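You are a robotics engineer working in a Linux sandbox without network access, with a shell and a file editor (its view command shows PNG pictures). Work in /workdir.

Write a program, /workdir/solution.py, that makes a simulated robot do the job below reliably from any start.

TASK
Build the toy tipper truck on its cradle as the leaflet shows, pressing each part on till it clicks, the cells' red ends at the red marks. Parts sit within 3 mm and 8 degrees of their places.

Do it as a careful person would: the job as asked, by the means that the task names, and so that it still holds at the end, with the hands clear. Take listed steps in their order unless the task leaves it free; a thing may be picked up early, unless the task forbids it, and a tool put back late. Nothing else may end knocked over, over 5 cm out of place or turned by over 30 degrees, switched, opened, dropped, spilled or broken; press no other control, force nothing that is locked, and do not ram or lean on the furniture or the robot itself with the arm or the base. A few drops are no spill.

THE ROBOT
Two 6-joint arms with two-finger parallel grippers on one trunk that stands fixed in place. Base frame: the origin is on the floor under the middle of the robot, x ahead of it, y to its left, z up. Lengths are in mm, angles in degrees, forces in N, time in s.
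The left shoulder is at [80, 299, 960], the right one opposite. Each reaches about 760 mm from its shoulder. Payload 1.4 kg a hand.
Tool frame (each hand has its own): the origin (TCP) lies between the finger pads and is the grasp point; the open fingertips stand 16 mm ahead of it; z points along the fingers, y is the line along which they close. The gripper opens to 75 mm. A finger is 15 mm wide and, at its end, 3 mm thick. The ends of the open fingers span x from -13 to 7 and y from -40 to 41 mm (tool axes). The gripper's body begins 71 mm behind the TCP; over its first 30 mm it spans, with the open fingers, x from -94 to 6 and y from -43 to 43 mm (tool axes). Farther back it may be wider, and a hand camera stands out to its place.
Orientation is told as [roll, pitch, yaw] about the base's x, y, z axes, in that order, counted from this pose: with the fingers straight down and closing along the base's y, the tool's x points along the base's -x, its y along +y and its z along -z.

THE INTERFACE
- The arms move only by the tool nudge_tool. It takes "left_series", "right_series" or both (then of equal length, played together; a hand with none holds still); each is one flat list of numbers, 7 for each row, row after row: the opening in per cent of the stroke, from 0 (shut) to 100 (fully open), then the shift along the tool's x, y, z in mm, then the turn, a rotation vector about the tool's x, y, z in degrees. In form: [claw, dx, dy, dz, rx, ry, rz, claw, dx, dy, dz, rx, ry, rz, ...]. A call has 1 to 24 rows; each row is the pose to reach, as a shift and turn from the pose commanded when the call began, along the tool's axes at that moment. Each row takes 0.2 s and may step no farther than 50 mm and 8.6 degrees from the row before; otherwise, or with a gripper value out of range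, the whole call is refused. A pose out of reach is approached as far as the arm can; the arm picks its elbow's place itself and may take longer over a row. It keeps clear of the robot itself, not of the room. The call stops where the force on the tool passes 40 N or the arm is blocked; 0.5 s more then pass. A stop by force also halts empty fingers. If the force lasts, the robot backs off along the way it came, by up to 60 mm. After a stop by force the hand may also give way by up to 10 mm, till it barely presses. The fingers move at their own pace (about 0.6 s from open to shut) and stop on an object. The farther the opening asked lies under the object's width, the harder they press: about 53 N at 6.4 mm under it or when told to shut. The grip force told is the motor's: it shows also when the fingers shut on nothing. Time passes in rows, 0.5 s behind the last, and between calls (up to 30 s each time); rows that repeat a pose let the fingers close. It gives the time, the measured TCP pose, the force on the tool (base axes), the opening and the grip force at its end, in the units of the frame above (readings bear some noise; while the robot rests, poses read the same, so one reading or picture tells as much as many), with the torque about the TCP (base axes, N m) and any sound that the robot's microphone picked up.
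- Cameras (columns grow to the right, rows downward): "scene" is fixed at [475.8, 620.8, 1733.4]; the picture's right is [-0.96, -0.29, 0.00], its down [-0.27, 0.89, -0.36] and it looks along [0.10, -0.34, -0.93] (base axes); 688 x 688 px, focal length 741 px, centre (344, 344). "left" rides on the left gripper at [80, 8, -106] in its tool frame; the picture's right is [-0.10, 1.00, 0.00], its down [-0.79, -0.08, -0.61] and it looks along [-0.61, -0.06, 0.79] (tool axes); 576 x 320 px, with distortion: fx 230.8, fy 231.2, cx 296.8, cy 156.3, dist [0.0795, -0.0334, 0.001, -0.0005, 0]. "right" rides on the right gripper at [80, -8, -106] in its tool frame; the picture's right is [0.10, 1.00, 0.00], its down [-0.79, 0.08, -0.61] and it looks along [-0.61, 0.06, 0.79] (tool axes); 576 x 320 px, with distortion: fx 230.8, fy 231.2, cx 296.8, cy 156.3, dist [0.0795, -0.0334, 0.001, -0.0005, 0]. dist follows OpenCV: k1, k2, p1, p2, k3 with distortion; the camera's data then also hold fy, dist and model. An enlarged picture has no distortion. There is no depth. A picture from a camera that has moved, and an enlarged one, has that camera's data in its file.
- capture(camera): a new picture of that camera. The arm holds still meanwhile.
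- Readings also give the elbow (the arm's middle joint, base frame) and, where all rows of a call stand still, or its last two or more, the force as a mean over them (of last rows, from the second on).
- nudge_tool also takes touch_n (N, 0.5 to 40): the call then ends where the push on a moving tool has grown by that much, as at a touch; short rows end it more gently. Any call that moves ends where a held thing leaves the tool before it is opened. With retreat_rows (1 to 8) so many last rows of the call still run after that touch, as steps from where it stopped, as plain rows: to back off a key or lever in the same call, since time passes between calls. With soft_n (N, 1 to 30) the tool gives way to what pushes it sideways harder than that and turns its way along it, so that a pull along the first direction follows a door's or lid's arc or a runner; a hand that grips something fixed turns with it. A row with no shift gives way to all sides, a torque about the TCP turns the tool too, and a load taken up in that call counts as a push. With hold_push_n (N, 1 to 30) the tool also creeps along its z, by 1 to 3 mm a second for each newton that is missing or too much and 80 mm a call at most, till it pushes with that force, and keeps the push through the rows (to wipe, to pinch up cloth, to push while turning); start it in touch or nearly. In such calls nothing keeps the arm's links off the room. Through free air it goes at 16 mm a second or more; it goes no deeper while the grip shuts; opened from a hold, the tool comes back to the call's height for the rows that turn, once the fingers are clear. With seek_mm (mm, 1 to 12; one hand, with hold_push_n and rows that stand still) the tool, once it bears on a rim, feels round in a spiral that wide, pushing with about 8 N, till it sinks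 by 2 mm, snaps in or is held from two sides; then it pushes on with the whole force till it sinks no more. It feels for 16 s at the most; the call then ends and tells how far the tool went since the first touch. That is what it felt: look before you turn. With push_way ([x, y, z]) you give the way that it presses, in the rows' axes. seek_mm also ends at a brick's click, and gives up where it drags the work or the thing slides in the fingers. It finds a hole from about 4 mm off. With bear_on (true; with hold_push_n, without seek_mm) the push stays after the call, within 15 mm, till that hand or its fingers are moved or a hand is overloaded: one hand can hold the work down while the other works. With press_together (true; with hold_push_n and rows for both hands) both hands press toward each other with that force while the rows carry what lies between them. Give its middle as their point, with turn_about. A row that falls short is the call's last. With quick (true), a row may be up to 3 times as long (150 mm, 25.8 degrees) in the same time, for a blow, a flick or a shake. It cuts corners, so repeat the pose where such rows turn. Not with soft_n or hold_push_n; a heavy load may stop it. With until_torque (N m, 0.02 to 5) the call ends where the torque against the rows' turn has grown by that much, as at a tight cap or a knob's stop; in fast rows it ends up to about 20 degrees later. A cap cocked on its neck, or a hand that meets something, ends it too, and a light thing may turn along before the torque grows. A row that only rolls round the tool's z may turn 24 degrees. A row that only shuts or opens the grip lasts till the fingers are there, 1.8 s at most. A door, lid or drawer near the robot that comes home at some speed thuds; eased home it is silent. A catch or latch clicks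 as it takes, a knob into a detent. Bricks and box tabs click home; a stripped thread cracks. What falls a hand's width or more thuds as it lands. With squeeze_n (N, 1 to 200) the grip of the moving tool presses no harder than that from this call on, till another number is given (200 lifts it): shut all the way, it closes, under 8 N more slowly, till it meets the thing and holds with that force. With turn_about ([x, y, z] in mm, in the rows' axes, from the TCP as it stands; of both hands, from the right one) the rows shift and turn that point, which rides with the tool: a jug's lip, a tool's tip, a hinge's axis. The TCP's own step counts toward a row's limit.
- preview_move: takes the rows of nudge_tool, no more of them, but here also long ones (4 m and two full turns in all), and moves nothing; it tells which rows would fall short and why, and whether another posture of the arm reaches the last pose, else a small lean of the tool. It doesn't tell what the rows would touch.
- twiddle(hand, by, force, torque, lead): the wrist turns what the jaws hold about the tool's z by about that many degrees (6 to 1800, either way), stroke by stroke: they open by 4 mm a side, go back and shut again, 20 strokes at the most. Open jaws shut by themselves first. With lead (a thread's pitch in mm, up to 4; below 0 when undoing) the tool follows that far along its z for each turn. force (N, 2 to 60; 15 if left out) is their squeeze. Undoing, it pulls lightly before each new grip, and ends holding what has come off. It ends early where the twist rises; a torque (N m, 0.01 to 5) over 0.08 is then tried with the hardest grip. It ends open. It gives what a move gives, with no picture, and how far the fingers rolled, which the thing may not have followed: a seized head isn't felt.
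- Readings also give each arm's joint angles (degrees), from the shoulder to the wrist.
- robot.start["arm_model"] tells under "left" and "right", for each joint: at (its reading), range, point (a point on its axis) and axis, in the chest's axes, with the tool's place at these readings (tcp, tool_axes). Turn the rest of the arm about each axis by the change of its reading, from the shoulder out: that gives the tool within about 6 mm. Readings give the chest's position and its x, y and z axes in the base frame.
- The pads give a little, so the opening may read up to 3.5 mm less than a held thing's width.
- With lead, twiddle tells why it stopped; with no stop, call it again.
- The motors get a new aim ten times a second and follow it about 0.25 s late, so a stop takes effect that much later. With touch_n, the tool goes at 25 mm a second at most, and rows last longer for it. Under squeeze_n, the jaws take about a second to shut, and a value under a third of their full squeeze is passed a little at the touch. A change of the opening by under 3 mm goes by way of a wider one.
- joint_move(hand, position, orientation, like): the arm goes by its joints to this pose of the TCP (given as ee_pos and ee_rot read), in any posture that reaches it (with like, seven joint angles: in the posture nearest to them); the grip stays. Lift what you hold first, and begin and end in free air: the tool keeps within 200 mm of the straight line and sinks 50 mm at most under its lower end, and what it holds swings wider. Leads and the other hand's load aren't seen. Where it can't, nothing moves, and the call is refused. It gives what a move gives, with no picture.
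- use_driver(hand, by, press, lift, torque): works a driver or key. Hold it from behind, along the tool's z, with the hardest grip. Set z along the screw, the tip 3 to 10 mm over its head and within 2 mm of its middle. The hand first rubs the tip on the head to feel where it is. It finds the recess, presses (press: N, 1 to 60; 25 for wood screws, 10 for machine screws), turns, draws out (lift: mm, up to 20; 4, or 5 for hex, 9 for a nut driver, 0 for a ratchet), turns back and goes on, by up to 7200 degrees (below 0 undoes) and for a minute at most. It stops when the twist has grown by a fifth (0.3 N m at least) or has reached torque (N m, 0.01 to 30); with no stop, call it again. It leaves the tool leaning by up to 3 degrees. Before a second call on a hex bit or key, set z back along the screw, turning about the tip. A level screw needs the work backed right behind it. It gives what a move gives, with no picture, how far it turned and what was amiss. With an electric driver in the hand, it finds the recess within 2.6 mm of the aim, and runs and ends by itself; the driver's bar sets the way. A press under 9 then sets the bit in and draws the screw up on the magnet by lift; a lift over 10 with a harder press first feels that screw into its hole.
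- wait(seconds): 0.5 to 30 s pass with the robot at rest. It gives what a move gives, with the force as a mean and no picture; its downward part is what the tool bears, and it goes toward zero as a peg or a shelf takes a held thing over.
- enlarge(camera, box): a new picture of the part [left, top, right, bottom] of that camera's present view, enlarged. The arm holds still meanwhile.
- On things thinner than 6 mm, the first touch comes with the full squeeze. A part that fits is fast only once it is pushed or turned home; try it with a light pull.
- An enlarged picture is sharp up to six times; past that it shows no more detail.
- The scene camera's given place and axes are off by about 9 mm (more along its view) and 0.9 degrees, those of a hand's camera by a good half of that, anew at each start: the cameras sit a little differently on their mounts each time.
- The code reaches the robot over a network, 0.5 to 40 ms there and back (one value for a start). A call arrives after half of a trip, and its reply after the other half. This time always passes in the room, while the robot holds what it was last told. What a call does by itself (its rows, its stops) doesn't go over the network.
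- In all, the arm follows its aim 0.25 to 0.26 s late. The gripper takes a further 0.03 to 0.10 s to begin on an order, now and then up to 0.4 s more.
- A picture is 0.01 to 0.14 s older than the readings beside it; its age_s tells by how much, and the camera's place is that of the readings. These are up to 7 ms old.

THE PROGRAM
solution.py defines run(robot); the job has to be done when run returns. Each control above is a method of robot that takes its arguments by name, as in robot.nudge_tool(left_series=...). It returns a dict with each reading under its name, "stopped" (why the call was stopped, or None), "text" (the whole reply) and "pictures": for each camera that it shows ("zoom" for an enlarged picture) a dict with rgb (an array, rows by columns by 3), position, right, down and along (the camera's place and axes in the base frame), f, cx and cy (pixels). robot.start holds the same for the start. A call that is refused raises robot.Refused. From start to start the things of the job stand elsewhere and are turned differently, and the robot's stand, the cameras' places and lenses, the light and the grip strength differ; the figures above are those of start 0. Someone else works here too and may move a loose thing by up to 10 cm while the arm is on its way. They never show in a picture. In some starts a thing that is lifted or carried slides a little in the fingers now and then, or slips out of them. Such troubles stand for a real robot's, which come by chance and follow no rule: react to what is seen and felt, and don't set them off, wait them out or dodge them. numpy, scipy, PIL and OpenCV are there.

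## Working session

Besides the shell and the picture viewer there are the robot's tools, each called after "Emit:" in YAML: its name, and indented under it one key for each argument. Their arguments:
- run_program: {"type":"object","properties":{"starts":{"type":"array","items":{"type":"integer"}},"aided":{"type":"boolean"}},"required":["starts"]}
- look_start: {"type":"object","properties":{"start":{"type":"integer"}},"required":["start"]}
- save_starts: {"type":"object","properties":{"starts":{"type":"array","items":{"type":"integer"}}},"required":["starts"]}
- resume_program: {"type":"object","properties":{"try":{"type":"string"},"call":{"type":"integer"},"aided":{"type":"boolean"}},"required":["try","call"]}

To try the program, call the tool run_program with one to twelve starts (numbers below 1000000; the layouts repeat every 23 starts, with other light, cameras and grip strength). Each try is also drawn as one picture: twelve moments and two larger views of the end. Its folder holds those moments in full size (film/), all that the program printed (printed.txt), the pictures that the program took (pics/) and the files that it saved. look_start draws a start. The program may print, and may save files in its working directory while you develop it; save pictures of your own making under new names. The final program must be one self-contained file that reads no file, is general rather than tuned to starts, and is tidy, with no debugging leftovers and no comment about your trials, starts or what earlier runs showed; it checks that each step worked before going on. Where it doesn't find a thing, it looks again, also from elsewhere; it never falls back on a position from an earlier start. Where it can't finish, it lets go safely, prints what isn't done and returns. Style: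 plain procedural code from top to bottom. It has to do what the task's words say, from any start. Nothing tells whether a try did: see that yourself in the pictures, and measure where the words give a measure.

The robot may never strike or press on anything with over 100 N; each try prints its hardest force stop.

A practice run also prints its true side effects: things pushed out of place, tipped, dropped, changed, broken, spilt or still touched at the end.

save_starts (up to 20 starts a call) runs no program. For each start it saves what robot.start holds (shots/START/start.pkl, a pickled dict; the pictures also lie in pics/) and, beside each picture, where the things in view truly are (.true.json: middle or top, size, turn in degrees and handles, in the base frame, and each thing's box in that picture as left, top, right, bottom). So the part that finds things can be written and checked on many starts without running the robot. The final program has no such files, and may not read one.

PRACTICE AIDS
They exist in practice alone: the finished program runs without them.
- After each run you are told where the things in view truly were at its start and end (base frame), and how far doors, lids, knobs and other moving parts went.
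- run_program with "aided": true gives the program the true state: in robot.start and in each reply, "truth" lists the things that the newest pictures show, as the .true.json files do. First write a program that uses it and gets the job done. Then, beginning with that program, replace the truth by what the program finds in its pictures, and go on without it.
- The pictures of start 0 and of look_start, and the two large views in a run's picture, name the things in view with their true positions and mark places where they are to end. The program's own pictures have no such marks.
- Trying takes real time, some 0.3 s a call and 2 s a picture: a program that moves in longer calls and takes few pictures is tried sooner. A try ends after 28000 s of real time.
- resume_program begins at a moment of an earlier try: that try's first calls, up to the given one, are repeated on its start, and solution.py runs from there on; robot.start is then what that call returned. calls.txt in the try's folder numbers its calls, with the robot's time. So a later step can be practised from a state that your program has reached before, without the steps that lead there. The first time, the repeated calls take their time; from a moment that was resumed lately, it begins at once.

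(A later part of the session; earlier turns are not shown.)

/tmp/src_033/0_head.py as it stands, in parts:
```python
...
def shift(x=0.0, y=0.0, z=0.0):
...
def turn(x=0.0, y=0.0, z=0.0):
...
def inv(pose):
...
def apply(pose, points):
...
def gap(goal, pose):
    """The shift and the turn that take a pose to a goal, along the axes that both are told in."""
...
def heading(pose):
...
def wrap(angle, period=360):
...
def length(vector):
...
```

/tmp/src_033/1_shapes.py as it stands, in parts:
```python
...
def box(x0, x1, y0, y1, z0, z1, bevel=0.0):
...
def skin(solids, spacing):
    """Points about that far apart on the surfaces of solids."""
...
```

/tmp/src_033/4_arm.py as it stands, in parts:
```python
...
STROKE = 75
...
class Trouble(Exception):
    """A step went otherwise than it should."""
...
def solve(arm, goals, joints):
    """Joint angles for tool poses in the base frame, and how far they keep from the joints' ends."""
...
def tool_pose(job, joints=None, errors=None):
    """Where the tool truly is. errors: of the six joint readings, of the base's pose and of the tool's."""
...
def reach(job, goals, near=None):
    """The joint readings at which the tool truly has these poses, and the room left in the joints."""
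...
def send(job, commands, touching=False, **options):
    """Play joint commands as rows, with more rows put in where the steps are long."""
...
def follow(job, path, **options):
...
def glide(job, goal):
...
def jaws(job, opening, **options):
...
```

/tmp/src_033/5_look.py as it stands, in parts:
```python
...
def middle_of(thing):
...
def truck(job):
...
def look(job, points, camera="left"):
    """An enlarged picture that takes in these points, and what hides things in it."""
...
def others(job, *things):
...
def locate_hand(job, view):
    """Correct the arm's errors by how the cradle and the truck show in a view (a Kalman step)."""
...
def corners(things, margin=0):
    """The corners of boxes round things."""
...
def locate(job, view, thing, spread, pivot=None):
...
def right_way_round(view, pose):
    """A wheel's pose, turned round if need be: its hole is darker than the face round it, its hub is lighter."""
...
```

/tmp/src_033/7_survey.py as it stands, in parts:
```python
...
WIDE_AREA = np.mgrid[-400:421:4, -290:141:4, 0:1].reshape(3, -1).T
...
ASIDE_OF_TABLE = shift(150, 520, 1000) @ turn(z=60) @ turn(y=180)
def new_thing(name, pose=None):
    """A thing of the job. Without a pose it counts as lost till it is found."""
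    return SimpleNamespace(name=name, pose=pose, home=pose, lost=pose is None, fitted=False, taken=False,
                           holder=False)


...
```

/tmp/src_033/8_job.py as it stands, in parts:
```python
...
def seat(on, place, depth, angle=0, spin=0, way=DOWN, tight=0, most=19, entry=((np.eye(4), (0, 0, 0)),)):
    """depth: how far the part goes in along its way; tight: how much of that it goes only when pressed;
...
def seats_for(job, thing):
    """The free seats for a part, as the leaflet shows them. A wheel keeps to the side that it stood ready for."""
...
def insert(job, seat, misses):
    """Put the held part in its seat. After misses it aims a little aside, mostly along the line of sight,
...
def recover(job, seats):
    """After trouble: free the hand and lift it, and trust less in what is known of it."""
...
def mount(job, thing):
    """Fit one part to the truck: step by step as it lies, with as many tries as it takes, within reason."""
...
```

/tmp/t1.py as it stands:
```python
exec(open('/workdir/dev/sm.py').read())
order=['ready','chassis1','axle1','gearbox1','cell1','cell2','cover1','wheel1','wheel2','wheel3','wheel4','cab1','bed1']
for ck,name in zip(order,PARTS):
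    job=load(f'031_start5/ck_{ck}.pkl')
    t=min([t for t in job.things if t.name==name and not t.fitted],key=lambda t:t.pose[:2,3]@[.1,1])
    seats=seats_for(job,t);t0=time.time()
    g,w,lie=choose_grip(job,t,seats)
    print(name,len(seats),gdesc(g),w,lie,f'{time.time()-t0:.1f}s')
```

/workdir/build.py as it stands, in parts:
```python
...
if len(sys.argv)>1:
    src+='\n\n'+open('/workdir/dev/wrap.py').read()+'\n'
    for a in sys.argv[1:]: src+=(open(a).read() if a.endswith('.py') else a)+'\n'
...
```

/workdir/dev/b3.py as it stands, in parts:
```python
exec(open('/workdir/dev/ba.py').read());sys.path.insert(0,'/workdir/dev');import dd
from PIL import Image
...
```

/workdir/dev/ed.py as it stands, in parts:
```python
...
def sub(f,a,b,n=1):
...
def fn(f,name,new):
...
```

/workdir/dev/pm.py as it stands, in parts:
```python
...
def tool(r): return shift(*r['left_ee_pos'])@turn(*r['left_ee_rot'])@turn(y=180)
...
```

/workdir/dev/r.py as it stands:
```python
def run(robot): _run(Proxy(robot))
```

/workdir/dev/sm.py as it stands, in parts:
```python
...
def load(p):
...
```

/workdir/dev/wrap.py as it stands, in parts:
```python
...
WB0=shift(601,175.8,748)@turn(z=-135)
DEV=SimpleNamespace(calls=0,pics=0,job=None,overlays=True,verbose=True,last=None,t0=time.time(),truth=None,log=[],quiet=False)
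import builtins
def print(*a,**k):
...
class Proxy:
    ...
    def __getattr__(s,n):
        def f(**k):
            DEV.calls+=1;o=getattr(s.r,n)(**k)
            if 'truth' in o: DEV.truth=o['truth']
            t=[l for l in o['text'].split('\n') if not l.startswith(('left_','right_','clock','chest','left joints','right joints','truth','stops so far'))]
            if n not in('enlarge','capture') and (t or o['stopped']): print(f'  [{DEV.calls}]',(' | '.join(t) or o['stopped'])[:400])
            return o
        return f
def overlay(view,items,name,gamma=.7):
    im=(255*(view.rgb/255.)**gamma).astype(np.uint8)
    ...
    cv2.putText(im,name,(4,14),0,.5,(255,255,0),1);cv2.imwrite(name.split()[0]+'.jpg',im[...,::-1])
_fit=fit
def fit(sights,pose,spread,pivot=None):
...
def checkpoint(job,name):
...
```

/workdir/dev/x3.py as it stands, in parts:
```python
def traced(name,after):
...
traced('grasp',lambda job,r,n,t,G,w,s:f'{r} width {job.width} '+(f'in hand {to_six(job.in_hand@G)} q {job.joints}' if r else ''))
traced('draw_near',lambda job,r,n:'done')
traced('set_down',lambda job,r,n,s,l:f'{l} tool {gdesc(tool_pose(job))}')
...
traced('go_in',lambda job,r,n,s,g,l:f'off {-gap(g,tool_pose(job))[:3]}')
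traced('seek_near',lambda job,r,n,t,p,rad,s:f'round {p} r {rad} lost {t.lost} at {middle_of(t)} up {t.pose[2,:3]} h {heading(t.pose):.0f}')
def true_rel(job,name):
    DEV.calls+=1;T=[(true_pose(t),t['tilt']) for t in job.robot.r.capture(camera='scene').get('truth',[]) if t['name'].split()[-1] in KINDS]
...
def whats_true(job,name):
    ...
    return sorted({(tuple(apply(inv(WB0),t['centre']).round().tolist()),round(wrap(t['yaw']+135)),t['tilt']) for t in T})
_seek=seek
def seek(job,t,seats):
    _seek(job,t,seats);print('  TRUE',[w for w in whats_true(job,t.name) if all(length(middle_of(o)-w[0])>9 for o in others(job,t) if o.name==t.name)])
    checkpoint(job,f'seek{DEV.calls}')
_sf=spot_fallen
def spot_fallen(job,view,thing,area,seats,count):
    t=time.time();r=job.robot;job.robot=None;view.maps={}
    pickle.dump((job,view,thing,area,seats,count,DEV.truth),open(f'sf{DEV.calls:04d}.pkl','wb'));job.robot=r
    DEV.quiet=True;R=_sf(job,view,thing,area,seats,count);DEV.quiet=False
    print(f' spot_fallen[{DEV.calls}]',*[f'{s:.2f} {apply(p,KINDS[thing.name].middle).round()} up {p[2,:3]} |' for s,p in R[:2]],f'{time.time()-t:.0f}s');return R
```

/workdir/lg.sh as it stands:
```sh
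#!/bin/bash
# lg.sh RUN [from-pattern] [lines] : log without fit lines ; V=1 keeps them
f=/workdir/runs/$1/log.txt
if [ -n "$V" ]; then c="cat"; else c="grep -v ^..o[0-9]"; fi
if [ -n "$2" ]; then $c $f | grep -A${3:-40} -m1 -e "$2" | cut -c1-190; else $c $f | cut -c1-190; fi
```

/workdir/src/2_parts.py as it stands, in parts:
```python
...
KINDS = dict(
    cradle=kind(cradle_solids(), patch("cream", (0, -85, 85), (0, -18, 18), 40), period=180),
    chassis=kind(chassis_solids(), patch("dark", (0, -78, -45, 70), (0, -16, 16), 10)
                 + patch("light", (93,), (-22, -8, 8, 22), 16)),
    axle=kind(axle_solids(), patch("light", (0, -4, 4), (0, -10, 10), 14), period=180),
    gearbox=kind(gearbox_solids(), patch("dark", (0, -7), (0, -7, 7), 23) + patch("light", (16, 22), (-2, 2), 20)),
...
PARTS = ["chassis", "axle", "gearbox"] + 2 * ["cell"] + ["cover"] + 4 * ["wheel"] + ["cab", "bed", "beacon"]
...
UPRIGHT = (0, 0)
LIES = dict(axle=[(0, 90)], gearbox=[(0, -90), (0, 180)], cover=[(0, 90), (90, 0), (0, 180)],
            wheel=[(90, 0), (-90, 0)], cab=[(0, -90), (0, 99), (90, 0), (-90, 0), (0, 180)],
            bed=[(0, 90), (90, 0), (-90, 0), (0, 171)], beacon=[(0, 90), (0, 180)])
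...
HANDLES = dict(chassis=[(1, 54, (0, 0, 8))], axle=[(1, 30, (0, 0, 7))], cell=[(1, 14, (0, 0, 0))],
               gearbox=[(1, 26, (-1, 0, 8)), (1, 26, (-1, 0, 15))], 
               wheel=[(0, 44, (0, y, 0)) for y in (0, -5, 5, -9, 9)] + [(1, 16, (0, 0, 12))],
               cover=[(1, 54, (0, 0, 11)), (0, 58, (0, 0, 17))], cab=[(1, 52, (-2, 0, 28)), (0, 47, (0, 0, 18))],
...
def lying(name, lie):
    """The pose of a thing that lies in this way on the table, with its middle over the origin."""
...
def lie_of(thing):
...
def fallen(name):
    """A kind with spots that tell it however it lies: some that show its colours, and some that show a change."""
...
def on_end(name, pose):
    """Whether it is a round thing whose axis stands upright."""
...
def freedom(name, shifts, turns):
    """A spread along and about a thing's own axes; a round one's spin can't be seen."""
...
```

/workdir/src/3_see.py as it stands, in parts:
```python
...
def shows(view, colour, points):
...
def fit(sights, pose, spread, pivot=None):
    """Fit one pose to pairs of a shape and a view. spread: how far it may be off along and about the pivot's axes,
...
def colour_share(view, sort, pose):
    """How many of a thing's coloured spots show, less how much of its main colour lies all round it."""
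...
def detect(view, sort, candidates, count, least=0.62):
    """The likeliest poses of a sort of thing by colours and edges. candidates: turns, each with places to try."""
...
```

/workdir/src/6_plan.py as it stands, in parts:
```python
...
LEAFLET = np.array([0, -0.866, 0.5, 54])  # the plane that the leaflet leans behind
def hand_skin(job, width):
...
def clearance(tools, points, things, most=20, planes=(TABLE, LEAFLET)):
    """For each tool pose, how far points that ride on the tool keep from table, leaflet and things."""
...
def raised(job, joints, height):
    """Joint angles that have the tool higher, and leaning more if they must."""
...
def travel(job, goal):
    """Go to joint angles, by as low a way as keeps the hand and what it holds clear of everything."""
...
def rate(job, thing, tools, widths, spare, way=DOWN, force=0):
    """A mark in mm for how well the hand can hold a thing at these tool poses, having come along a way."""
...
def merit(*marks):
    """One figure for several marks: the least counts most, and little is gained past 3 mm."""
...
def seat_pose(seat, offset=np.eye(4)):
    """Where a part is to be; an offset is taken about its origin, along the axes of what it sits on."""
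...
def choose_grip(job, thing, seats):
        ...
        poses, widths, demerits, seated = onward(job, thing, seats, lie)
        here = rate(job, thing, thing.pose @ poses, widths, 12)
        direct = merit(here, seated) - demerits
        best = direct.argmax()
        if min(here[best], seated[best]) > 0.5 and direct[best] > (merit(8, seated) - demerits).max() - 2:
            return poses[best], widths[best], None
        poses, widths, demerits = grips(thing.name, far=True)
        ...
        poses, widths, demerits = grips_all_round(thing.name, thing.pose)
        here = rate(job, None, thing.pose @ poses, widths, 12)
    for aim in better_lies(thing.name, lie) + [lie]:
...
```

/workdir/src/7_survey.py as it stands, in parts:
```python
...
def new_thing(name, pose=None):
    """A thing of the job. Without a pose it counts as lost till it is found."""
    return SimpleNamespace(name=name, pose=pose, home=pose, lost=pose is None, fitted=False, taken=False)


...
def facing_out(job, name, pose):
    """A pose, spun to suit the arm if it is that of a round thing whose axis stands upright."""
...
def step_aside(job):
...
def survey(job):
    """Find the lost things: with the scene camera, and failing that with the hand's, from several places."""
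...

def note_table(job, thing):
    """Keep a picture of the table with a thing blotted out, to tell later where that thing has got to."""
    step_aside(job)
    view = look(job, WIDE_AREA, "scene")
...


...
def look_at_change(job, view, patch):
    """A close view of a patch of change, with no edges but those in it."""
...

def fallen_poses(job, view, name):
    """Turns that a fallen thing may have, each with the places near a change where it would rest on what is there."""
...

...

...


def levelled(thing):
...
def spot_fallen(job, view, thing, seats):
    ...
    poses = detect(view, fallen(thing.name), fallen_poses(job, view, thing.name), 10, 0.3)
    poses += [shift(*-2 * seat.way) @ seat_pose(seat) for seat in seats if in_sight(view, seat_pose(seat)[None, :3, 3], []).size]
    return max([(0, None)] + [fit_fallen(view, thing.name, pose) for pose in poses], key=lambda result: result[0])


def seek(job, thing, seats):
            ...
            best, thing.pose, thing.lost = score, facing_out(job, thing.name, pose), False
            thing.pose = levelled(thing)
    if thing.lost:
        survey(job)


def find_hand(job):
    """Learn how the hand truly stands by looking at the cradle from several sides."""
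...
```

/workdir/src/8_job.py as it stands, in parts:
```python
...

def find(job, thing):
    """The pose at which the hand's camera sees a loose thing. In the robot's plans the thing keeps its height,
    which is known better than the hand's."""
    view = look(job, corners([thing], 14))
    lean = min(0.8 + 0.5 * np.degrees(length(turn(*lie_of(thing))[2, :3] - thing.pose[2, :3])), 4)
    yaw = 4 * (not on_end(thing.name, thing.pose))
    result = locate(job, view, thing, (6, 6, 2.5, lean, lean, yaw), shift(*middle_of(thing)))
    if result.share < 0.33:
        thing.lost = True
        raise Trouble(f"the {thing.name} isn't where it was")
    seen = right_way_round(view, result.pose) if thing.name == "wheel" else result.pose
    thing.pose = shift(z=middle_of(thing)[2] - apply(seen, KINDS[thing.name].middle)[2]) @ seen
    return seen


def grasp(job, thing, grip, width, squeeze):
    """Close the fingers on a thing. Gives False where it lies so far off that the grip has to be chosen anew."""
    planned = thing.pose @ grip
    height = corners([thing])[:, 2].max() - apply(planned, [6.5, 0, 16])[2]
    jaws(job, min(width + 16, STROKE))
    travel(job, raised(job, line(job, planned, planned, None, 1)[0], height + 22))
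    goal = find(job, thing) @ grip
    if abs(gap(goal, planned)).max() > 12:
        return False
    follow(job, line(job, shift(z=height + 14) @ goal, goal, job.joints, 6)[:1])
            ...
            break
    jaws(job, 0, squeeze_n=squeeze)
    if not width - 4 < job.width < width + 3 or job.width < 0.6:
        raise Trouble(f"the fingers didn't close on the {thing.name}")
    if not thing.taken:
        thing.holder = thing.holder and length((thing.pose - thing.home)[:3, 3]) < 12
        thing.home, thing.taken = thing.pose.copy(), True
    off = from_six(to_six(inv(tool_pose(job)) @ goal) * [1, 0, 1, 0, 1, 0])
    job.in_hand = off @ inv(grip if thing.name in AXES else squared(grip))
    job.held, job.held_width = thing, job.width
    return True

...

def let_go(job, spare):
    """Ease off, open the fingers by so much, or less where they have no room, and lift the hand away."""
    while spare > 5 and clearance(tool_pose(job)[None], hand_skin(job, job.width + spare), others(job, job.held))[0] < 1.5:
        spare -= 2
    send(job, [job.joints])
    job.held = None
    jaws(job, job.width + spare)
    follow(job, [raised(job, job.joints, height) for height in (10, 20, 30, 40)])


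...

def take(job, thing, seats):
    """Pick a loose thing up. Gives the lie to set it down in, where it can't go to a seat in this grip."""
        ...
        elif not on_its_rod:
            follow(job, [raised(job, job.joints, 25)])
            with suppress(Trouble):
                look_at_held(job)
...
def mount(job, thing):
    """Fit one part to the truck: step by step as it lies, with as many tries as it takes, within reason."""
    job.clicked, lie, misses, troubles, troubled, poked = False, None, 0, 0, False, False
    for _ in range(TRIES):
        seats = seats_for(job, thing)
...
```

```bash
cd /workdir && V=1 ./lg.sh 033_start1 "grasp.352" 14; V=1 ./lg.sh 033_start1 "grasp.52" 5; grep -B16 "doesn't show in the fingers" runs/031_start1/log.txt | cut -c1-150; grep -h "locate_held" runs/033_start1/log.txt | awk '{print}' | sed 's/.*share/share/' | awk '$2>0.3' | tr -d '[]' | awk '{m=0;for(i=6;i<=11;i++){v=$i<0?-$i:$i;if(v>m)m=v}; if(m>2)print}' | head
```

```text
 grasp[352] True width 42.4 in hand [-1.5 -0.   0.1  0.  -0.1  0. ] q [ 42.4  26.8 124.   -8.6  89.2  -1.1] 24s
  o147 locate share 0.55 n 320 d [-0.1  0.1 -0.3 -0.1 -0.1 -0.1] 1.5s
  o148 locate share 0.57 n 318 d [-0.1  0.4 -0.5 -0.4 -0.7 -0.3] 1.6s
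  o149 locate_hand share 0.37 n 953 d [-2.   0.9 -0.1  0.1 -0.   0.1] 0.7s
  o150 locate_truck share 0.37 n 630 d [-0.2  0.1 -0.   0.  -0.  -0.1] 0.6s
  o151 locate share 0.55 n 320 d [-0. -0.  0. -0. -0.  0.] 0.5s
  o152 locate share 0.55 n 319 d [-0.  -0.   0.   0.  -0.2  0.1] 0.8s
  o153 locate_hand share 0.39 n 849 d [-0.   0.2 -0.1  0.  -0.1  0. ] 1.0s
  o154 locate_truck share 0.36 n 480 d [-0.2  0.3 -0.   0.  -0.  -0.2] 1.2s
  [362] stopped in row 2 (left hand): the held thing left the tool; the commanded pose is now the measured one
wheel: the wheel left the fingers
  o155 locate_hand share 0.36 n 1390 d [ 1.5 -2.5  0.8 -0.4 -0.  -0.3] 1.4s
 spot_fallen[369] 0.80 [ 54. -20.  81.] up [-0.   0.4  0.9] | 0.72 [ 81. -16.  80.] up [ 0.  -0.1  1. ] | 16s
  o156 fit_fallen share 0.47 n 96 d [-0.3  0.2  0.3 -0.1 -0.2 -0.3] 1.4s
  o157 fit_fallen share 0.45 n 79 d [-0.6  1.  -1.  -0.   0.7 -0.3] 0.8s
 grasp[52] True width 53.4 in hand [-0.6  0.  -0.1 -0.   0.   0. ] q [ 17.1  42.4  95.3  28.1 114.1  62.1] 16s
  o009 locate share 0.40 n 1154 d [-0.  -0.1 -1.   0.2  0.  -0.4] 0.9s
  o010 locate share 0.40 n 1153 d [-0.1 -0.1 -1.1  0.3  0.  -0.5] 1.1s
  [55] stopped in row 1 (left hand): the held thing left the tool; the commanded pose is now the measured one
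chassis: the chassis left the fingers
  o011 locate_hand share 0.48 n 611 d [ 1.1 -1.3 -1.3 -0.2 -0.2 -0. ] 0.6s
  TRUE chassis [-1.1 -0.8 40.  -1. ] 0 [('wheel', '[-62.1 -37.2  10.    0. ]', 90)]
== CK wheel1 call 456 clock 783.1 real 1310
 choose_grip[456] wheel at [268.4 -41.4  27.5] h 0: N [-0. -4. -5.] az 90 tilt 36 final True 
  o189 locate share 0.57 n 249 d [ 2.6  2.   0.7 -0.4 -0.1  0.1] 1.0s
  o190 locate share 0.57 n 271 d [ 0.4  1.1 -1.4  0.1 -0.  -0.2] 1.1s
 grasp[466] True width 42.5 in hand [-2.5 -0.   0.8  0.  -0.2  0. ] q [ 42.5  26.6 124.4  -8.6  89.6  -0.9] 24s
  o191 locate share 0.55 n 315 d [-0.1  0.3  0.1 -0.1 -0.  -0.1] 0.7s
  o192 locate share 0.57 n 313 d [-0.2  0.5  0.  -0.3 -0.6 -0.6] 1.1s
  o193 locate_hand share 0.32 n 930 d [-2.1 -0.  -1.7  0.  -0.1  0.1] 1.9s
  o194 locate_truck share 0.37 n 595 d [-0.3 -0.  -0.  -0.   0.  -0.2] 1.2s
  o195 locate share 0.55 n 317 d [ 0.   0.1 -0.  -0.3 -0.  -0.1] 0.8s
  o196 locate share 0.56 n 316 d [-0.   0.3 -0.1 -0.6 -0.4 -0.4] 1.3s
  o197 locate_hand share 0.37 n 804 d [ 0.1  0.4 -0.3  0.  -0.1  0. ] 1.3s
  o198 locate_truck share 0.33 n 421 d [-0.2  0.3  0.  -0.   0.  -0.1] 0.8s
  o199 locate share 0.04 n 308 d [-0.1 -0.1 -0.3 -0.   0.   0. ] 1.6s
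  o200 locate share 0.08 n 300 d [ 0.9 -0.7  2.  -4.3 -0.2 -0.3] 1.8s
wheel: the wheel doesn't show in the fingers
```

```bash
cd /workdir && cat > /tmp/e2.py <<'E'
import sys;sys.path.insert(0,'/workdir/dev')
from ed import *
sub('2_parts.py','(1, 26, (-1, 0, 15))], \n','(1, 26, (-1, 0, 15))],\n')
sub('7_survey.py','fitted=False, taken=False)','fitted=False, taken=False,\n                           sought=False)')
sub('7_survey.py','''            thing.pose = levelled(thing)
    if thing.lost:
        survey(job)''','''            thing.pose, thing.sought = levelled(thing), True
    if thing.lost:
        survey(job)''')
fn('8_job.py','find','''
def find(job, thing):
    """The pose at which the hand's camera sees a loose thing. In the robot's plans the thing keeps its height,
    which is known better than the hand's. For what the truck hides, the scene camera's word is taken."""
    view = look(job, corners([thing], 14))
    lean = min(0.8 + 0.5 * np.degrees(length(turn(*lie_of(thing))[2, :3] - thing.pose[2, :3])), 4)
    yaw = 4 * (not on_end(thing.name, thing.pose))
    result = locate(job, view, thing, (6, 6, 2.5, lean, lean, yaw), shift(*middle_of(thing)))
    if result.share * min(result.count / 50, 1) < 0.33:
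        if thing.sought and locate_hand(job, look(job, corners(truck(job)))):
            return thing.pose
        thing.lost = True
        raise Trouble(f"the {thing.name} isn't where it was")
    seen = right_way_round(view, result.pose) if thing.name == "wheel" else result.pose
    thing.pose = shift(z=middle_of(thing)[2] - apply(seen, KINDS[thing.name].middle)[2]) @ seen
    return seen


def opening_for(job, thing, tool, width, spare):
    """An opening that is wider than a thing by so much, or by less where the fingers have no room."""
    while spare > 6 and clearance(tool[None], hand_skin(job, width + spare), others(job, thing))[0] < 1.5:
        spare -= 2
    return min(width + spare, STROKE)
''')
sub('8_job.py','jaws(job, min(width + 16, STROKE))','jaws(job, opening_for(job, thing, planned, width, 16))')
sub('8_job.py','''    jaws(job, 0, squeeze_n=squeeze)
''','''    jaws(job, 0, squeeze_n=squeeze)
    thing.sought = False
''')
sub('8_job.py','''    if not thing.taken:
        thing.holder = thing.holder and length((thing.pose - thing.home)[:3, 3]) < 12
        thing.home, thing.taken = thing.pose.copy(), True
''','''    if not thing.taken and length((thing.pose - thing.home)[:3, 3]) < 12:
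        thing.home = thing.pose.copy()
''')
sub('8_job.py','job.held, job.held_width = thing, job.width','job.held, job.held_width, thing.taken = thing, job.width, True')
fn('8_job.py','let_go','''
def let_go(job, spare):
    """Ease off, open the fingers by up to so much, and lift the hand away."""
    opening = opening_for(job, job.held, tool_pose(job), job.width, spare)
    send(job, [job.joints])
    job.held = None
    jaws(job, opening)
    follow(job, [raised(job, job.joints, height) for height in (10, 20, 30, 40)])
''')
sub('8_job.py','''def take(job, thing, seats):''','''def lift(job):
    """Lift the held thing. One that lies on the table is first drawn out from under what overhangs it."""
    if corners([job.held])[:, 2].min() < 3:
        points = np.vstack([hand_skin(job, job.width), apply(job.in_hand, KINDS[job.held.name].skin)])
        steps = [turn(z=angle) @ shift(far) @ turn(z=-angle) for far in (0, 5, 10, 16, 24) for angle in range(0, 360, 45)]
        ways = [[shift(z=height) @ step @ tool_pose(job) for height in range(1, 48, 3)] for step in steps]
        rooms = [clearance(np.array(way), points, others(job, job.held), 3, [LEAFLET]).min() for way in ways]
        best = np.argmax(np.array(rooms) - 0.005 * np.arange(len(rooms)))
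        if best:
            glide(job, ways[best][1])
    follow(job, [raised(job, job.joints, 25)])


def take(job, thing, seats):''')
sub('8_job.py','''            follow(job, [raised(job, job.joints, 25)])
            with suppress''','''            lift(job)
            with suppress''')
sub('8_job.py','''    job.clicked, lie, misses, troubles, troubled, poked = False, None, 0, 0, False, False
''','''    note_table(job, thing)
    job.clicked, lie, misses, troubles, troubled, poked = False, None, 0, 0, False, False
''')
sub('6_plan.py','''        if min(here[best], seated[best]) > 0.5 and direct[best] > (merit(8, seated) - demerits).max() - 2:
''','''        good = thing.taken or direct[best] > (merit(8, seated) - demerits).max() - 2
        if good and min(here[best], seated[best]) > 0.5:
''')
sub('6_plan.py','here = rate(job, thing, thing.pose @ poses, widths, 12)','here = rate(job, thing, thing.pose @ poses, widths, 8)',0)
sub('6_plan.py','here = rate(job, None, thing.pose @ poses, widths, 12)','here = rate(job, thing, thing.pose @ poses, widths, 7)')
E
python3 /tmp/e2.py; sed -n '/^def choose_grip/,$p' src/6_plan.py
```

```text
def choose_grip(job, thing, seats):
    """The best grip for a thing where it lies, and its width. Unless it serves at a seat, also the lie
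    in which it is to set the thing down first."""
    lie = lie_of(thing)
    if lie == UPRIGHT:
        poses, widths, demerits, seated = onward(job, thing, seats, lie)
        here = rate(job, thing, thing.pose @ poses, widths, 8)
        direct = merit(here, seated) - demerits
        best = direct.argmax()
        good = thing.taken or direct[best] > (merit(8, seated) - demerits).max() - 2
        if good and min(here[best], seated[best]) > 0.5:
            return poses[best], widths[best], None
        poses, widths, demerits = grips(thing.name, far=True)
        here = rate(job, thing, thing.pose @ poses, widths, 8)
        if out_of_reach(job, thing) and here.max() > -2:
            return poses[(merit(here) - demerits).argmax()], widths[0], lie
    if lie != UPRIGHT or (here.max() < 0.5 and thing.taken):
        poses, widths, demerits = grips_all_round(thing.name, thing.pose)
        here = rate(job, thing, thing.pose @ poses, widths, 7)
    for aim in better_lies(thing.name, lie) + [lie]:
        marks = np.minimum(here, table_room(job, lying(thing.name, aim) @ poses, widths))
        if marks.max() > (-2 if aim == lie else 1):
            some = np.flatnonzero(marks > min(marks.max() - 0.7, 3))
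            some = some[np.argsort(demerits[some], kind="stable")][:48]
            some = some[::len(some) // 12 + 1]
            later = staging(job, thing, seats, aim, poses[some], widths[some])[0]
            best = some[(merit(here[some]) - 0.5 * demerits[some] + later).argmax()]
            if aim == lie or later.max() > 1.5:
                return poses[best], widths[best], aim
    raise Trouble(f"the hand can't get at the {thing.name}")
```

```bash
cd /workdir && cat > /tmp/e3.py <<'E'
import sys;sys.path.insert(0,'/workdir/dev')
from ed import *
sub('6_plan.py','here = rate(job, thing, thing.pose @ poses, widths, 7)','here = rate(job, None, thing.pose @ poses, widths, 8)')
fn('8_job.py','lift','''
def lift(job):
    """Lift the held thing. One that lies on the table is first drawn out from under what overhangs it."""
    points = np.vstack([hand_skin(job, job.width), apply(job.in_hand, KINDS[job.held.name].skin)])
    way = np.array([shift(z=height) for height in range(1, 48, 3)]) @ tool_pose(job)

    def room(step):
        return clearance(step @ way, points, others(job, job.held), 3, [LEAFLET]).min() - 0.03 * length(step[:3, 3])

    if corners([job.held])[:, 2].min() < 3 and room(shift()) < 2:
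        steps = [shift(*far * turn(z=angle)[:3, 0]) for far in (5, 10, 16, 24) for angle in range(0, 360, 45)]
        glide(job, max([shift()] + steps, key=room) @ way[1])
    follow(job, [raised(job, job.joints, 25)])
''')
E
python3 /tmp/e3.py; python3 - <<'E'
s=open('/workdir/dev/x3.py').read()
s=s[:s.index('_seek=seek')]
s=s.replace("""traced('seek_near',lambda job,r,n,t,p,rad,s:f'round {p} r {rad} lost {t.lost} at {middle_of(t)} up {t.pose[2,:3]} h {heading(t.pose):.0f}')\n""","")
s=s.replace("traced('draw_near'","traced('lift',lambda job,r,n:n>1 and 'drawn out')\ntraced('draw_near'")
s+='''_seek=seek
def seek(job,t,seats):
    t0=time.time();_seek(job,t,seats)
    print(f'  SEEK[{DEV.calls}] {t.name} lost {t.lost} at {middle_of(t)} up {t.pose[2,:3]} h {heading(t.pose):.0f} {time.time()-t0:.0f}s TRUE',[w for w in whats_true(job,t.name) if all(length(middle_of(o)-w[0])>9 for o in others(job,t) if o.name==t.name)])
    checkpoint(job,f'seek{DEV.calls}')
_ch=changes
def changes(job,view):
    R=_ch(job,view);im=view.rgb.copy()
    for p in R:
        cv2.drawContours(im,cv2.findContours(p.astype(np.uint8),cv2.RETR_LIST,cv2.CHAIN_APPROX_NONE)[0],-1,(255,0,255),1)
    cv2.imwrite(f'ch{DEV.calls:04d}.jpg',im[...,::-1]);print(' changes',[int(p.sum()) for p in R]);return R
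_sf=spot_fallen
def spot_fallen(job,view,thing,seats):
    t=time.time();r=job.robot;job.robot=None;b=job.before;job.before=None
    pickle.dump((job,view,thing,seats,DEV.truth),open(f'sf{DEV.calls:04d}.pkl','wb'));job.robot=r;job.before=b
    DEV.quiet=True;s,p=_sf(job,view,thing,seats);DEV.quiet=False
    if p is not None:
        print(f' spot_fallen[{DEV.calls}] {s:.2f} {apply(p,KINDS[thing.name].middle).round()} up {p[2,:3]} {time.time()-t:.0f}s')
        overlay(view,[(KINDS[thing.name].form,p)],f'sf{DEV.calls:04d} {s:.2f}')
    return s,p
'''
open('/workdir/dev/x3.py','w').write(s)
s=open('/workdir/dev/wrap.py').read()
s=s.replace("DEV.calls+=1;o=getattr(s.r,n)(**k)","DEV.calls+=1\n            if DEV.calls>DEV.cap: DEV.cap=1e9;raise TimeoutError('cap')\n            o=getattr(s.r,n)(**k)").replace("quiet=False)","quiet=False,cap=1e9)")
open('/workdir/dev/wrap.py','w').write(s)
E
cat > dev/f1.py <<'E'
import traceback
START=int(os.path.basename(os.getcwd()).split('_start')[-1]) if '_start' in os.getcwd() else -1
PLAN=PLANS.get(START,{})
DEV.mode=None;DEV.rng=np.random.default_rng(START%1000+7*SEED)
def force_drop(job,where):
    t=job.held
    if t and DEV.mode==where:
        DEV.mode=None;print(f'FORCED DROP {t.name} {where} at',middle_of(new_thing(t.name,tool_pose(job)@job.in_hand)))
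        job.robot.nudge_tool(left_series=[min(100,(job.width+9)/.75),0,0,0,0,0,0]*2) if job.width>20 else job.robot.nudge_tool(left_series=[(job.width+9)/.75,0,0,0,0,0,0]*2)
        jaws(job,0)
_offer=offer
def offer(job,seat,aside):
    DEV.offering=True
    try: r=_offer(job,seat,aside)
    finally: DEV.offering=False
    force_drop(job,'seat');return r
DEV.offering=False
_approach=approach
def approach(job,goal,offset):
    force_drop(job,'lift')
    if job.held and DEV.offering and DEV.mode=='way':
        mid=(reach(job,shift(z=25)@goal)[0]+raised(job,job.joints,50))/2;travel(job,mid);force_drop(job,'way')
    _approach(job,goal,offset)
    if job.held and DEV.offering:
        force_drop(job,'above')
        if DEV.mode=='near':
            travel(job,reach(job,shift(*DEV.rng.uniform((-18,-28,4),(18,6,15)))@tool_pose(job),job.joints)[0]);force_drop(job,'near')
def build_truck(job):
    for name in PLAN.get('parts',PARTS):
        name,_,DEV.mode=name.partition(':')
        if DEV.calls>PLAN.get('cap',900): break
        DEV.cap=DEV.calls+PLAN.get('each',220)
        loose = [thing for thing in job.things if thing.name == name and not thing.fitted and not getattr(thing,'skip',0)]
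        t=min(loose, key=lambda thing: np.inf if thing.lost else thing.pose[:2, 3] @ [0.1, 1])
        try: mount(job,t)
        except Exception as e:
            DEV.cap=1e9;print('FAILED',name,repr(e));t.skip=1
            if not isinstance(e,(Trouble,TimeoutError)): print(' '+traceback.format_exc())
            if not PLAN and isinstance(e,(Trouble,TimeoutError)): raise Trouble('stop')
            job.held=None;job.clicked=False
            with suppress(Trouble): recover(job,[])
            w=[w for w in whats_true(job,t.name) if all(length(middle_of(o)-w[0])>9 for o in others(job,t) if o.name==t.name)]
            if w: t.pose,t.lost=shift(*w[0][0])@turn(z=w[0][1])@turn(x=w[0][2]-90*(name=='wheel'))@shift(*-KINDS[name].middle),False
            if name=='chassis': break
        DEV.cap=1e9
_cg=choose_grip
def choose_grip(job,t,seats):
    try: return _cg(job,t,seats)
    except Trouble:
        checkpoint(job,f'stuck{DEV.calls}');t.stuck=getattr(t,'stuck',0)+1
        if t.stuck>1: raise TimeoutError('stuck')
        raise
E
cat > dev/plans.py <<'E'
SEED=0
PLANS={49:dict(parts='chassis:near axle:near gearbox:near cell:near cell:seat cover:near'.split(),cap=560,each=170),
       51:dict(parts='chassis axle gearbox wheel:seat wheel:seat wheel:seat wheel:seat'.split(),cap=600,each=170),
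       25:dict(parts='chassis cab:near bed:near beacon:near gearbox:way cover:way'.split(),cap=560,each=170)}
E
python3 build.py dev/x3.py dev/plans.py dev/f1.py dev/r.py && cat > /tmp/t5.py <<'E'
exec(open('/workdir/dev/sm.py').read())
import json
job=load('031_start1/ck_wheel1.pkl')
def pic(p):
    j=json.load(open(p+'.json'));j['rgb']=cv2.imread(p+'.png')[...,::-1].copy();return j
P=pic('/workdir/runs/031_start1/pics/532_zoom')
class R:
    start=pickle.load(open('/workdir/runs/031_start1/ck_wheel1.pkl','rb'))[1]
    def enlarge(s,camera,box):
        l=s.start['pictures']['scene'];k=688/(box[2]-box[0]);f=l['f']*k;cx,cy=(l['cx']-box[0])*k,(l['cy']-box[1])*k
        sc=f/P['f'];M=np.array([[sc,0,cx-sc*P['cx']+.5*sc-.5],[0,sc,cy-sc*P['cy']+.5*sc-.5]])
        return dict(text='',pictures=dict(zoom=dict(P,rgb=cv2.warpAffine(P['rgb'],M,(688,688),flags=cv2.INTER_CUBIC),f=f,cx=cx,cy=cy)))
job.robot=R();step_aside=lambda job:None
job.joints=solve(job.arm,ASIDE_OF_TABLE,job.joints)[0]
t=[t for t in job.things if t.name=='wheel' and not t.fitted and t.pose[0,3]>250 and t.pose[1,3]<0][0]
P1=P;P=pic('/workdir/runs/031_start1/pics/399_zoom');note_table(job,t);P=P1;t.lost=True
_sf=spot_fallen
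def spot_fallen(*a):
    t0=time.time();r=_sf(*a);print(r[0],r[1] is not None and r[1][:3,3],time.time()-t0);return r
seek(job,t,seats_for(job,t));print(t.pose,t.lost)
E
python3 /tmp/t5.py
```

```text
Traceback (most recent call last):
  File "/tmp/t5.py", line 15, in <module>
    t=[t for t in job.things if t.name=='wheel' and not t.fitted and t.pose[0,3]>250 and t.pose[1,3]<0][0]
      ~~~~~~~~~~~~~~~~~~~~~~~~~~~~~~~~~~~~~~~~~~~~~~~~~~~~~~~~~~~~~~~~~~~~~~~~~~~~~~~~~~~~~~~~~~~~~~~~~^^^
IndexError: list index out of range
```

```bash
cd /workdir && sed -i "s/^t=\[t for t in job.things if t.name=='wheel' and not t.fitted and.*/t=[t for t in job.things if t.name=='wheel' and not t.fitted and t.taken][0];t.pose=t.home;t.lost=False/" /tmp/t5.py && python3 /tmp/t5.py
```

```text
0.46896475998732284 [-130.2 -243.4   21.9] 15.264134645462036
0.633407864064357 [-72.6 -50.5  92. ] 16.71666145324707
0.7385085002155181 [285.  -41.1  28.6] 16.54048752784729
0.9861766500339245 [ 56.2 -87.6  13.7] 13.695407629013062
[[ -0.8  -0.   -0.5  56.2]
 [ -0.5  -0.    0.8 -87.6]
 [ -0.    1.    0.   13.7]
 [  0.    0.    0.    1. ]] False
```

```bash
cd /workdir && cat >> /tmp/t5.py <<'E'
print([(o.name,o.pose[:3,3].round()) for o in others(job)])
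exec(open('/workdir/dev/wrap.py').read().split('def overlay')[1].split('_fit=fit')[0].join(['def overlay','']))
t.lost=True
view=look(job,WIDE_AREA,'scene');p=changes(job,view)[3];close=look_at_change(job,view,p)
poses=detect(close,fallen('wheel'),fallen_poses(job,close,'wheel'),10,.3)
for q in poses:
    s,r=fit_fallen(close,'wheel',q);print(q[:3,3],q[2,:3],round(s,2),r[:3,3],r[2,:3])
overlay(close,[(KINDS['wheel'].form,fit_fallen(close,'wheel',poses[0])[1])],'/workdir/v/o')
E
sed -i 's/^seek(job,t,seats_for.*//' /tmp/t5.py; python3 /tmp/t5.py; python3 -c "
import cv2;cv2.imwrite('/workdir/v/a.png',cv2.imread('/workdir/v/o.jpg')[150:540,150:540].repeat(2,0).repeat(2,1))"
```

```text
[('cradle', array([0., 0., 0.])), ('chassis', array([-0.,  1., 40.])), ('axle', array([60.,  0., 43.])), ('gearbox', array([-62.,   1.,  43.])), ('cell', array([ 10., -10.,  56.])), ('cell', array([10., 11., 56.])), ('cover', array([10.,  1., 47.])), ('wheel', array([-62., -36.,  50.])), ('wheel', array([267.,  19.,  28.])), ('wheel', array([188.,  19.,  28.])), ('cab', array([-197.,  -80.,    0.])), ('bed', array([-212.,    7.,    0.])), ('beacon', array([-285.,  -60.,    0.])), ('holder', array([ 179., -162.,    0.])), ('holder', array([ 172., -123.,    0.])), ('holder', array([188., -41.,   0.])), ('holder', array([267.,  19.,   0.])), ('holder', array([268., -41.,   0.])), ('holder', array([188.,  19.,   0.]))]
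[ 59.  -86.    8.2] [0. 1. 0.] 0.9 [ 58.  -86.3   8.9] [ 0.  1. -0.]
[ 56.  -86.   13.3] [0.  1.  0.3] 0.99 [ 56.2 -87.6  13.7] [-0.  1.  0.]
[ 59.  -86.   21.1] [0.  0.7 0.7] 0.94 [ 58.3 -86.   21.3] [-0.   0.7  0.7]
[ 56.  -89.   13.3] [0.  1.  0.3] 0.95 [ 56.2 -87.8  14.2] [0. 1. 0.]
[ 56.  -89.   13.3] [0.  1.  0.3] 0.98 [ 56.1 -87.8  14. ] [-0.  1. -0.]
[ 56.  -86.   17.8] [0.  0.9 0.5] 0.92 [ 54.6 -88.6  17.9] [-0.  1.  0.]
[  59. -101.   22.] [0. 0. 1.] 0.47 [  60.3 -101.9   22.1] [ 0. -0.  1.]
[ 53.  -89.   21.1] [0.  0.7 0.7] 0.74 [ 53.6 -89.6  21.2] [0.1 0.9 0.4]
[  59. -101.   22.] [0. 0. 1.] 0.4 [  63.2 -100.7   22.4] [0.  0.1 1. ]
[ 53. -89.  22.] [0. 0. 1.] 0.53 [ 53.5 -88.8  22. ] [-0.  -0.1  1. ]
```

View /workdir/v/a.png

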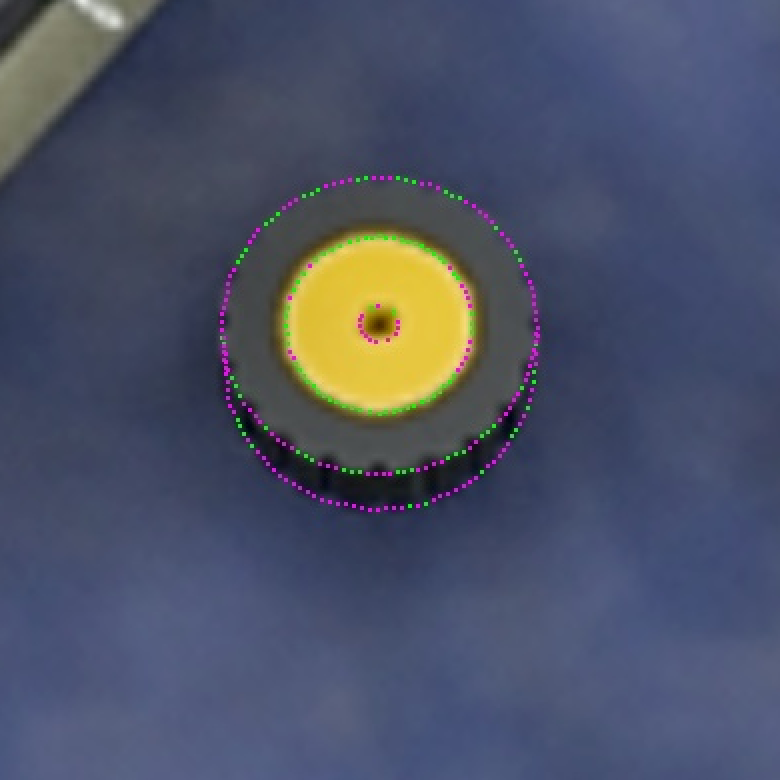

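```bash
cd /workdir && cat > /tmp/e4.py <<'E'
s=open('/workdir/src/7_survey.py').read()
i=s.index('def fallen_poses(');j=s.index('def find_hand(')
new='''def relief(job):
    """A function that tells how high the known things reach at places on the table."""
    def cells(points):
        return tuple(np.moveaxis(points[..., :2] / 2 + 350, -1, 0).astype(int).clip(0, 699))

    tops = np.zeros((700, 700))
    for other in others(job):
        points = apply(other.pose, skin(KINDS[other.name].form.solids, 1.5))
        np.maximum.at(tops, cells(points), points[:, 2])
    return lambda points: tops[cells(points)]


def fallen_poses(view, name, ground):
    """Turns that a fallen thing may have, each with the places near a change where it would rest on the ground."""
    floor = WIDE_AREA + ground(WIDE_AREA)[:, None] * [0, 0, 1]
    area = WIDE_AREA[np.any([shows(view, "change", floor + [0, 0, height]) for height in (7, 16, 28, 44)], 0)]
    lies = dict(cell=[(0, -25), (0, -12), (0, 0), (0, 12), (0, 25)], wheel=[(x, 0) for x in range(0, 91, 15)],
                beacon=[(0, y) for y in range(0, 181, 30)]).get(name, [UPRIGHT] + LIES.get(name, []))
    points = np.random.default_rng(0).permutation(KINDS[name].skin)[:200]
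    for lie in lies:
        for angle in range(0, 1 if on_end(name, turn(*lie)) else 360, 12):
            turned = turn(z=angle) @ turn(*lie) @ shift(*-KINDS[name].middle)
            body = apply(turned, points)
            heights = (ground(area[:, None] + 0.85 * body) - body[:, 2]).max(1)
            yield turned, area + heights[:, None] * [0, 0, 1]


def fit_fallen(job, view, name, pose, ground):
    """The score and the pose of a fit that lets a thing lean. What nearly lies flat on the table is made to,
    and what leans on nothing or lies in the leaflet scores less."""
    sort = KINDS[name]
    spread = np.diag(np.array(freedom(name, 3, 7), float))
    spread[:3, :3] = pose[:3, :3].T * [3, 3, 1.5]
    result = fit([(sort.form, view)], pose, spread[:, spread.any(0)], pose @ shift(*sort.middle))
    score = result.share * result.count / (result.count + 50) + 0.6 * colour_share(view, fallen(name), result.pose)
    thing = new_thing(name, result.pose)
    flat, middle = lying(name, lie_of(thing)), middle_of(thing)
    flat = turn(z=heading(thing.pose @ inv(flat))) @ flat
    floor = ground(middle + 0.7 * apply(flat, sort.skin)).max()
    score -= 0.3 * (clearance(thing.pose[None], sort.skin, [], 0, [LEAFLET])[0] < -24)
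    if floor < 8 and length(gap(thing.pose, flat)[3:]) < 9:
        sight = view.pose[:3, 3] - middle
        x, y, _ = middle + sight * (floor + apply(flat, sort.middle)[2] - middle[2]) / sight[2]
        return score + 0.06, shift(x, y, floor) @ flat
    return score - 0.25 * (clearance(thing.pose[None], sort.skin, others(job), 6, [LEAFLET])[0] > 5), thing.pose


def spot_fallen(job, view, thing, seats):
    """The best score and pose for a thing that may lie anyhow, or in a seat, in a view of a change."""
    ground = relief(job)
    poses = detect(view, fallen(thing.name), fallen_poses(view, thing.name, ground), 10, 0.3)
    poses += [shift(*-2 * seat.way) @ seat_pose(seat) for seat in seats if shows(view, "change", seat_pose(seat)[:3, 3])]
    results = [fit_fallen(job, view, thing.name, pose, ground) for pose in poses]
    return max(results, key=lambda result: result[0], default=(0, None))


def seek(job, thing, seats):
    """Find a thing that fell or was moved: among what has changed on the table, or else anywhere."""
    step_aside(job)
    view, best, found = look(job, WIDE_AREA, "scene"), 0.66, None
    for patch in changes(job, view):
        close = look_at_change(job, view, patch)
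        score, pose = spot_fallen(job, close, thing, seats) if len(close.places) > 30 else (0, None)
        if score > best:
            best, found = score, right_way_round(close, pose) if thing.name == "wheel" else pose
    if found is None:
        return survey(job)
    thing.pose, thing.lost, thing.sought = facing_out(job, thing.name, found), False, True


'''
s=s[:i]+new+s[j:]
s=s.replace('''for seat in seats if shows(view, "change", seat_pose(seat)[:3, 3])]''','''for seat in seats
              if shows(view, "change", apply(seat_pose(seat), KINDS[thing.name].skin)).mean() > 0.1]''')
open('/workdir/src/7_survey.py','w').write(s)
E
python3 /tmp/e4.py; sed -i '/^print(\[(o.name/,$d' /tmp/t5.py; echo "seek(job,t,seats_for(job,t));print(t.pose,t.lost)" >> /tmp/t5.py; python3 /tmp/t5.py && python3 build.py dev/x3.py dev/plans.py dev/f1.py dev/r.py && timeout 200 python3 /tmp/t1.py | head -5
```

```text
0.5289647599873228 [-130.2 -243.4   22. ] 17.271749019622803
0.633407864064357 [-72.6 -50.5  92. ] 19.280523777008057
0.7385085002155181 [285.  -41.1  28.6] 21.40047597885132
1.0461766500339245 [ 58.  -86.2   8.2] 18.5856773853302
[[ -0.8   0.   -0.5  58. ]
 [ -0.5  -0.    0.8 -86.2]
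 [ -0.    1.    0.    8.2]
 [  0.    0.    0.    1. ]] False
chassis 1 N [50. -0.  8.] az 180 tilt 26 yz 0.00 54 None 0.1s
axle 2 N [-6.   0.   8.5] az -0 tilt 28 yz 0.00 30 None 0.2s
gearbox 1 N [-6.   0.  12.5] az -0 tilt 20 yz 0.00 26 (0, 0) 1.4s
cell 2 N [ 5.  -0.  -3.5] az 180 tilt 24 yz 0.00 14 None 0.3s
cell 1 N [-5.   0.  -3.5] az -0 tilt 16 yz 0.00 14 (0, 0) 2.1s
```

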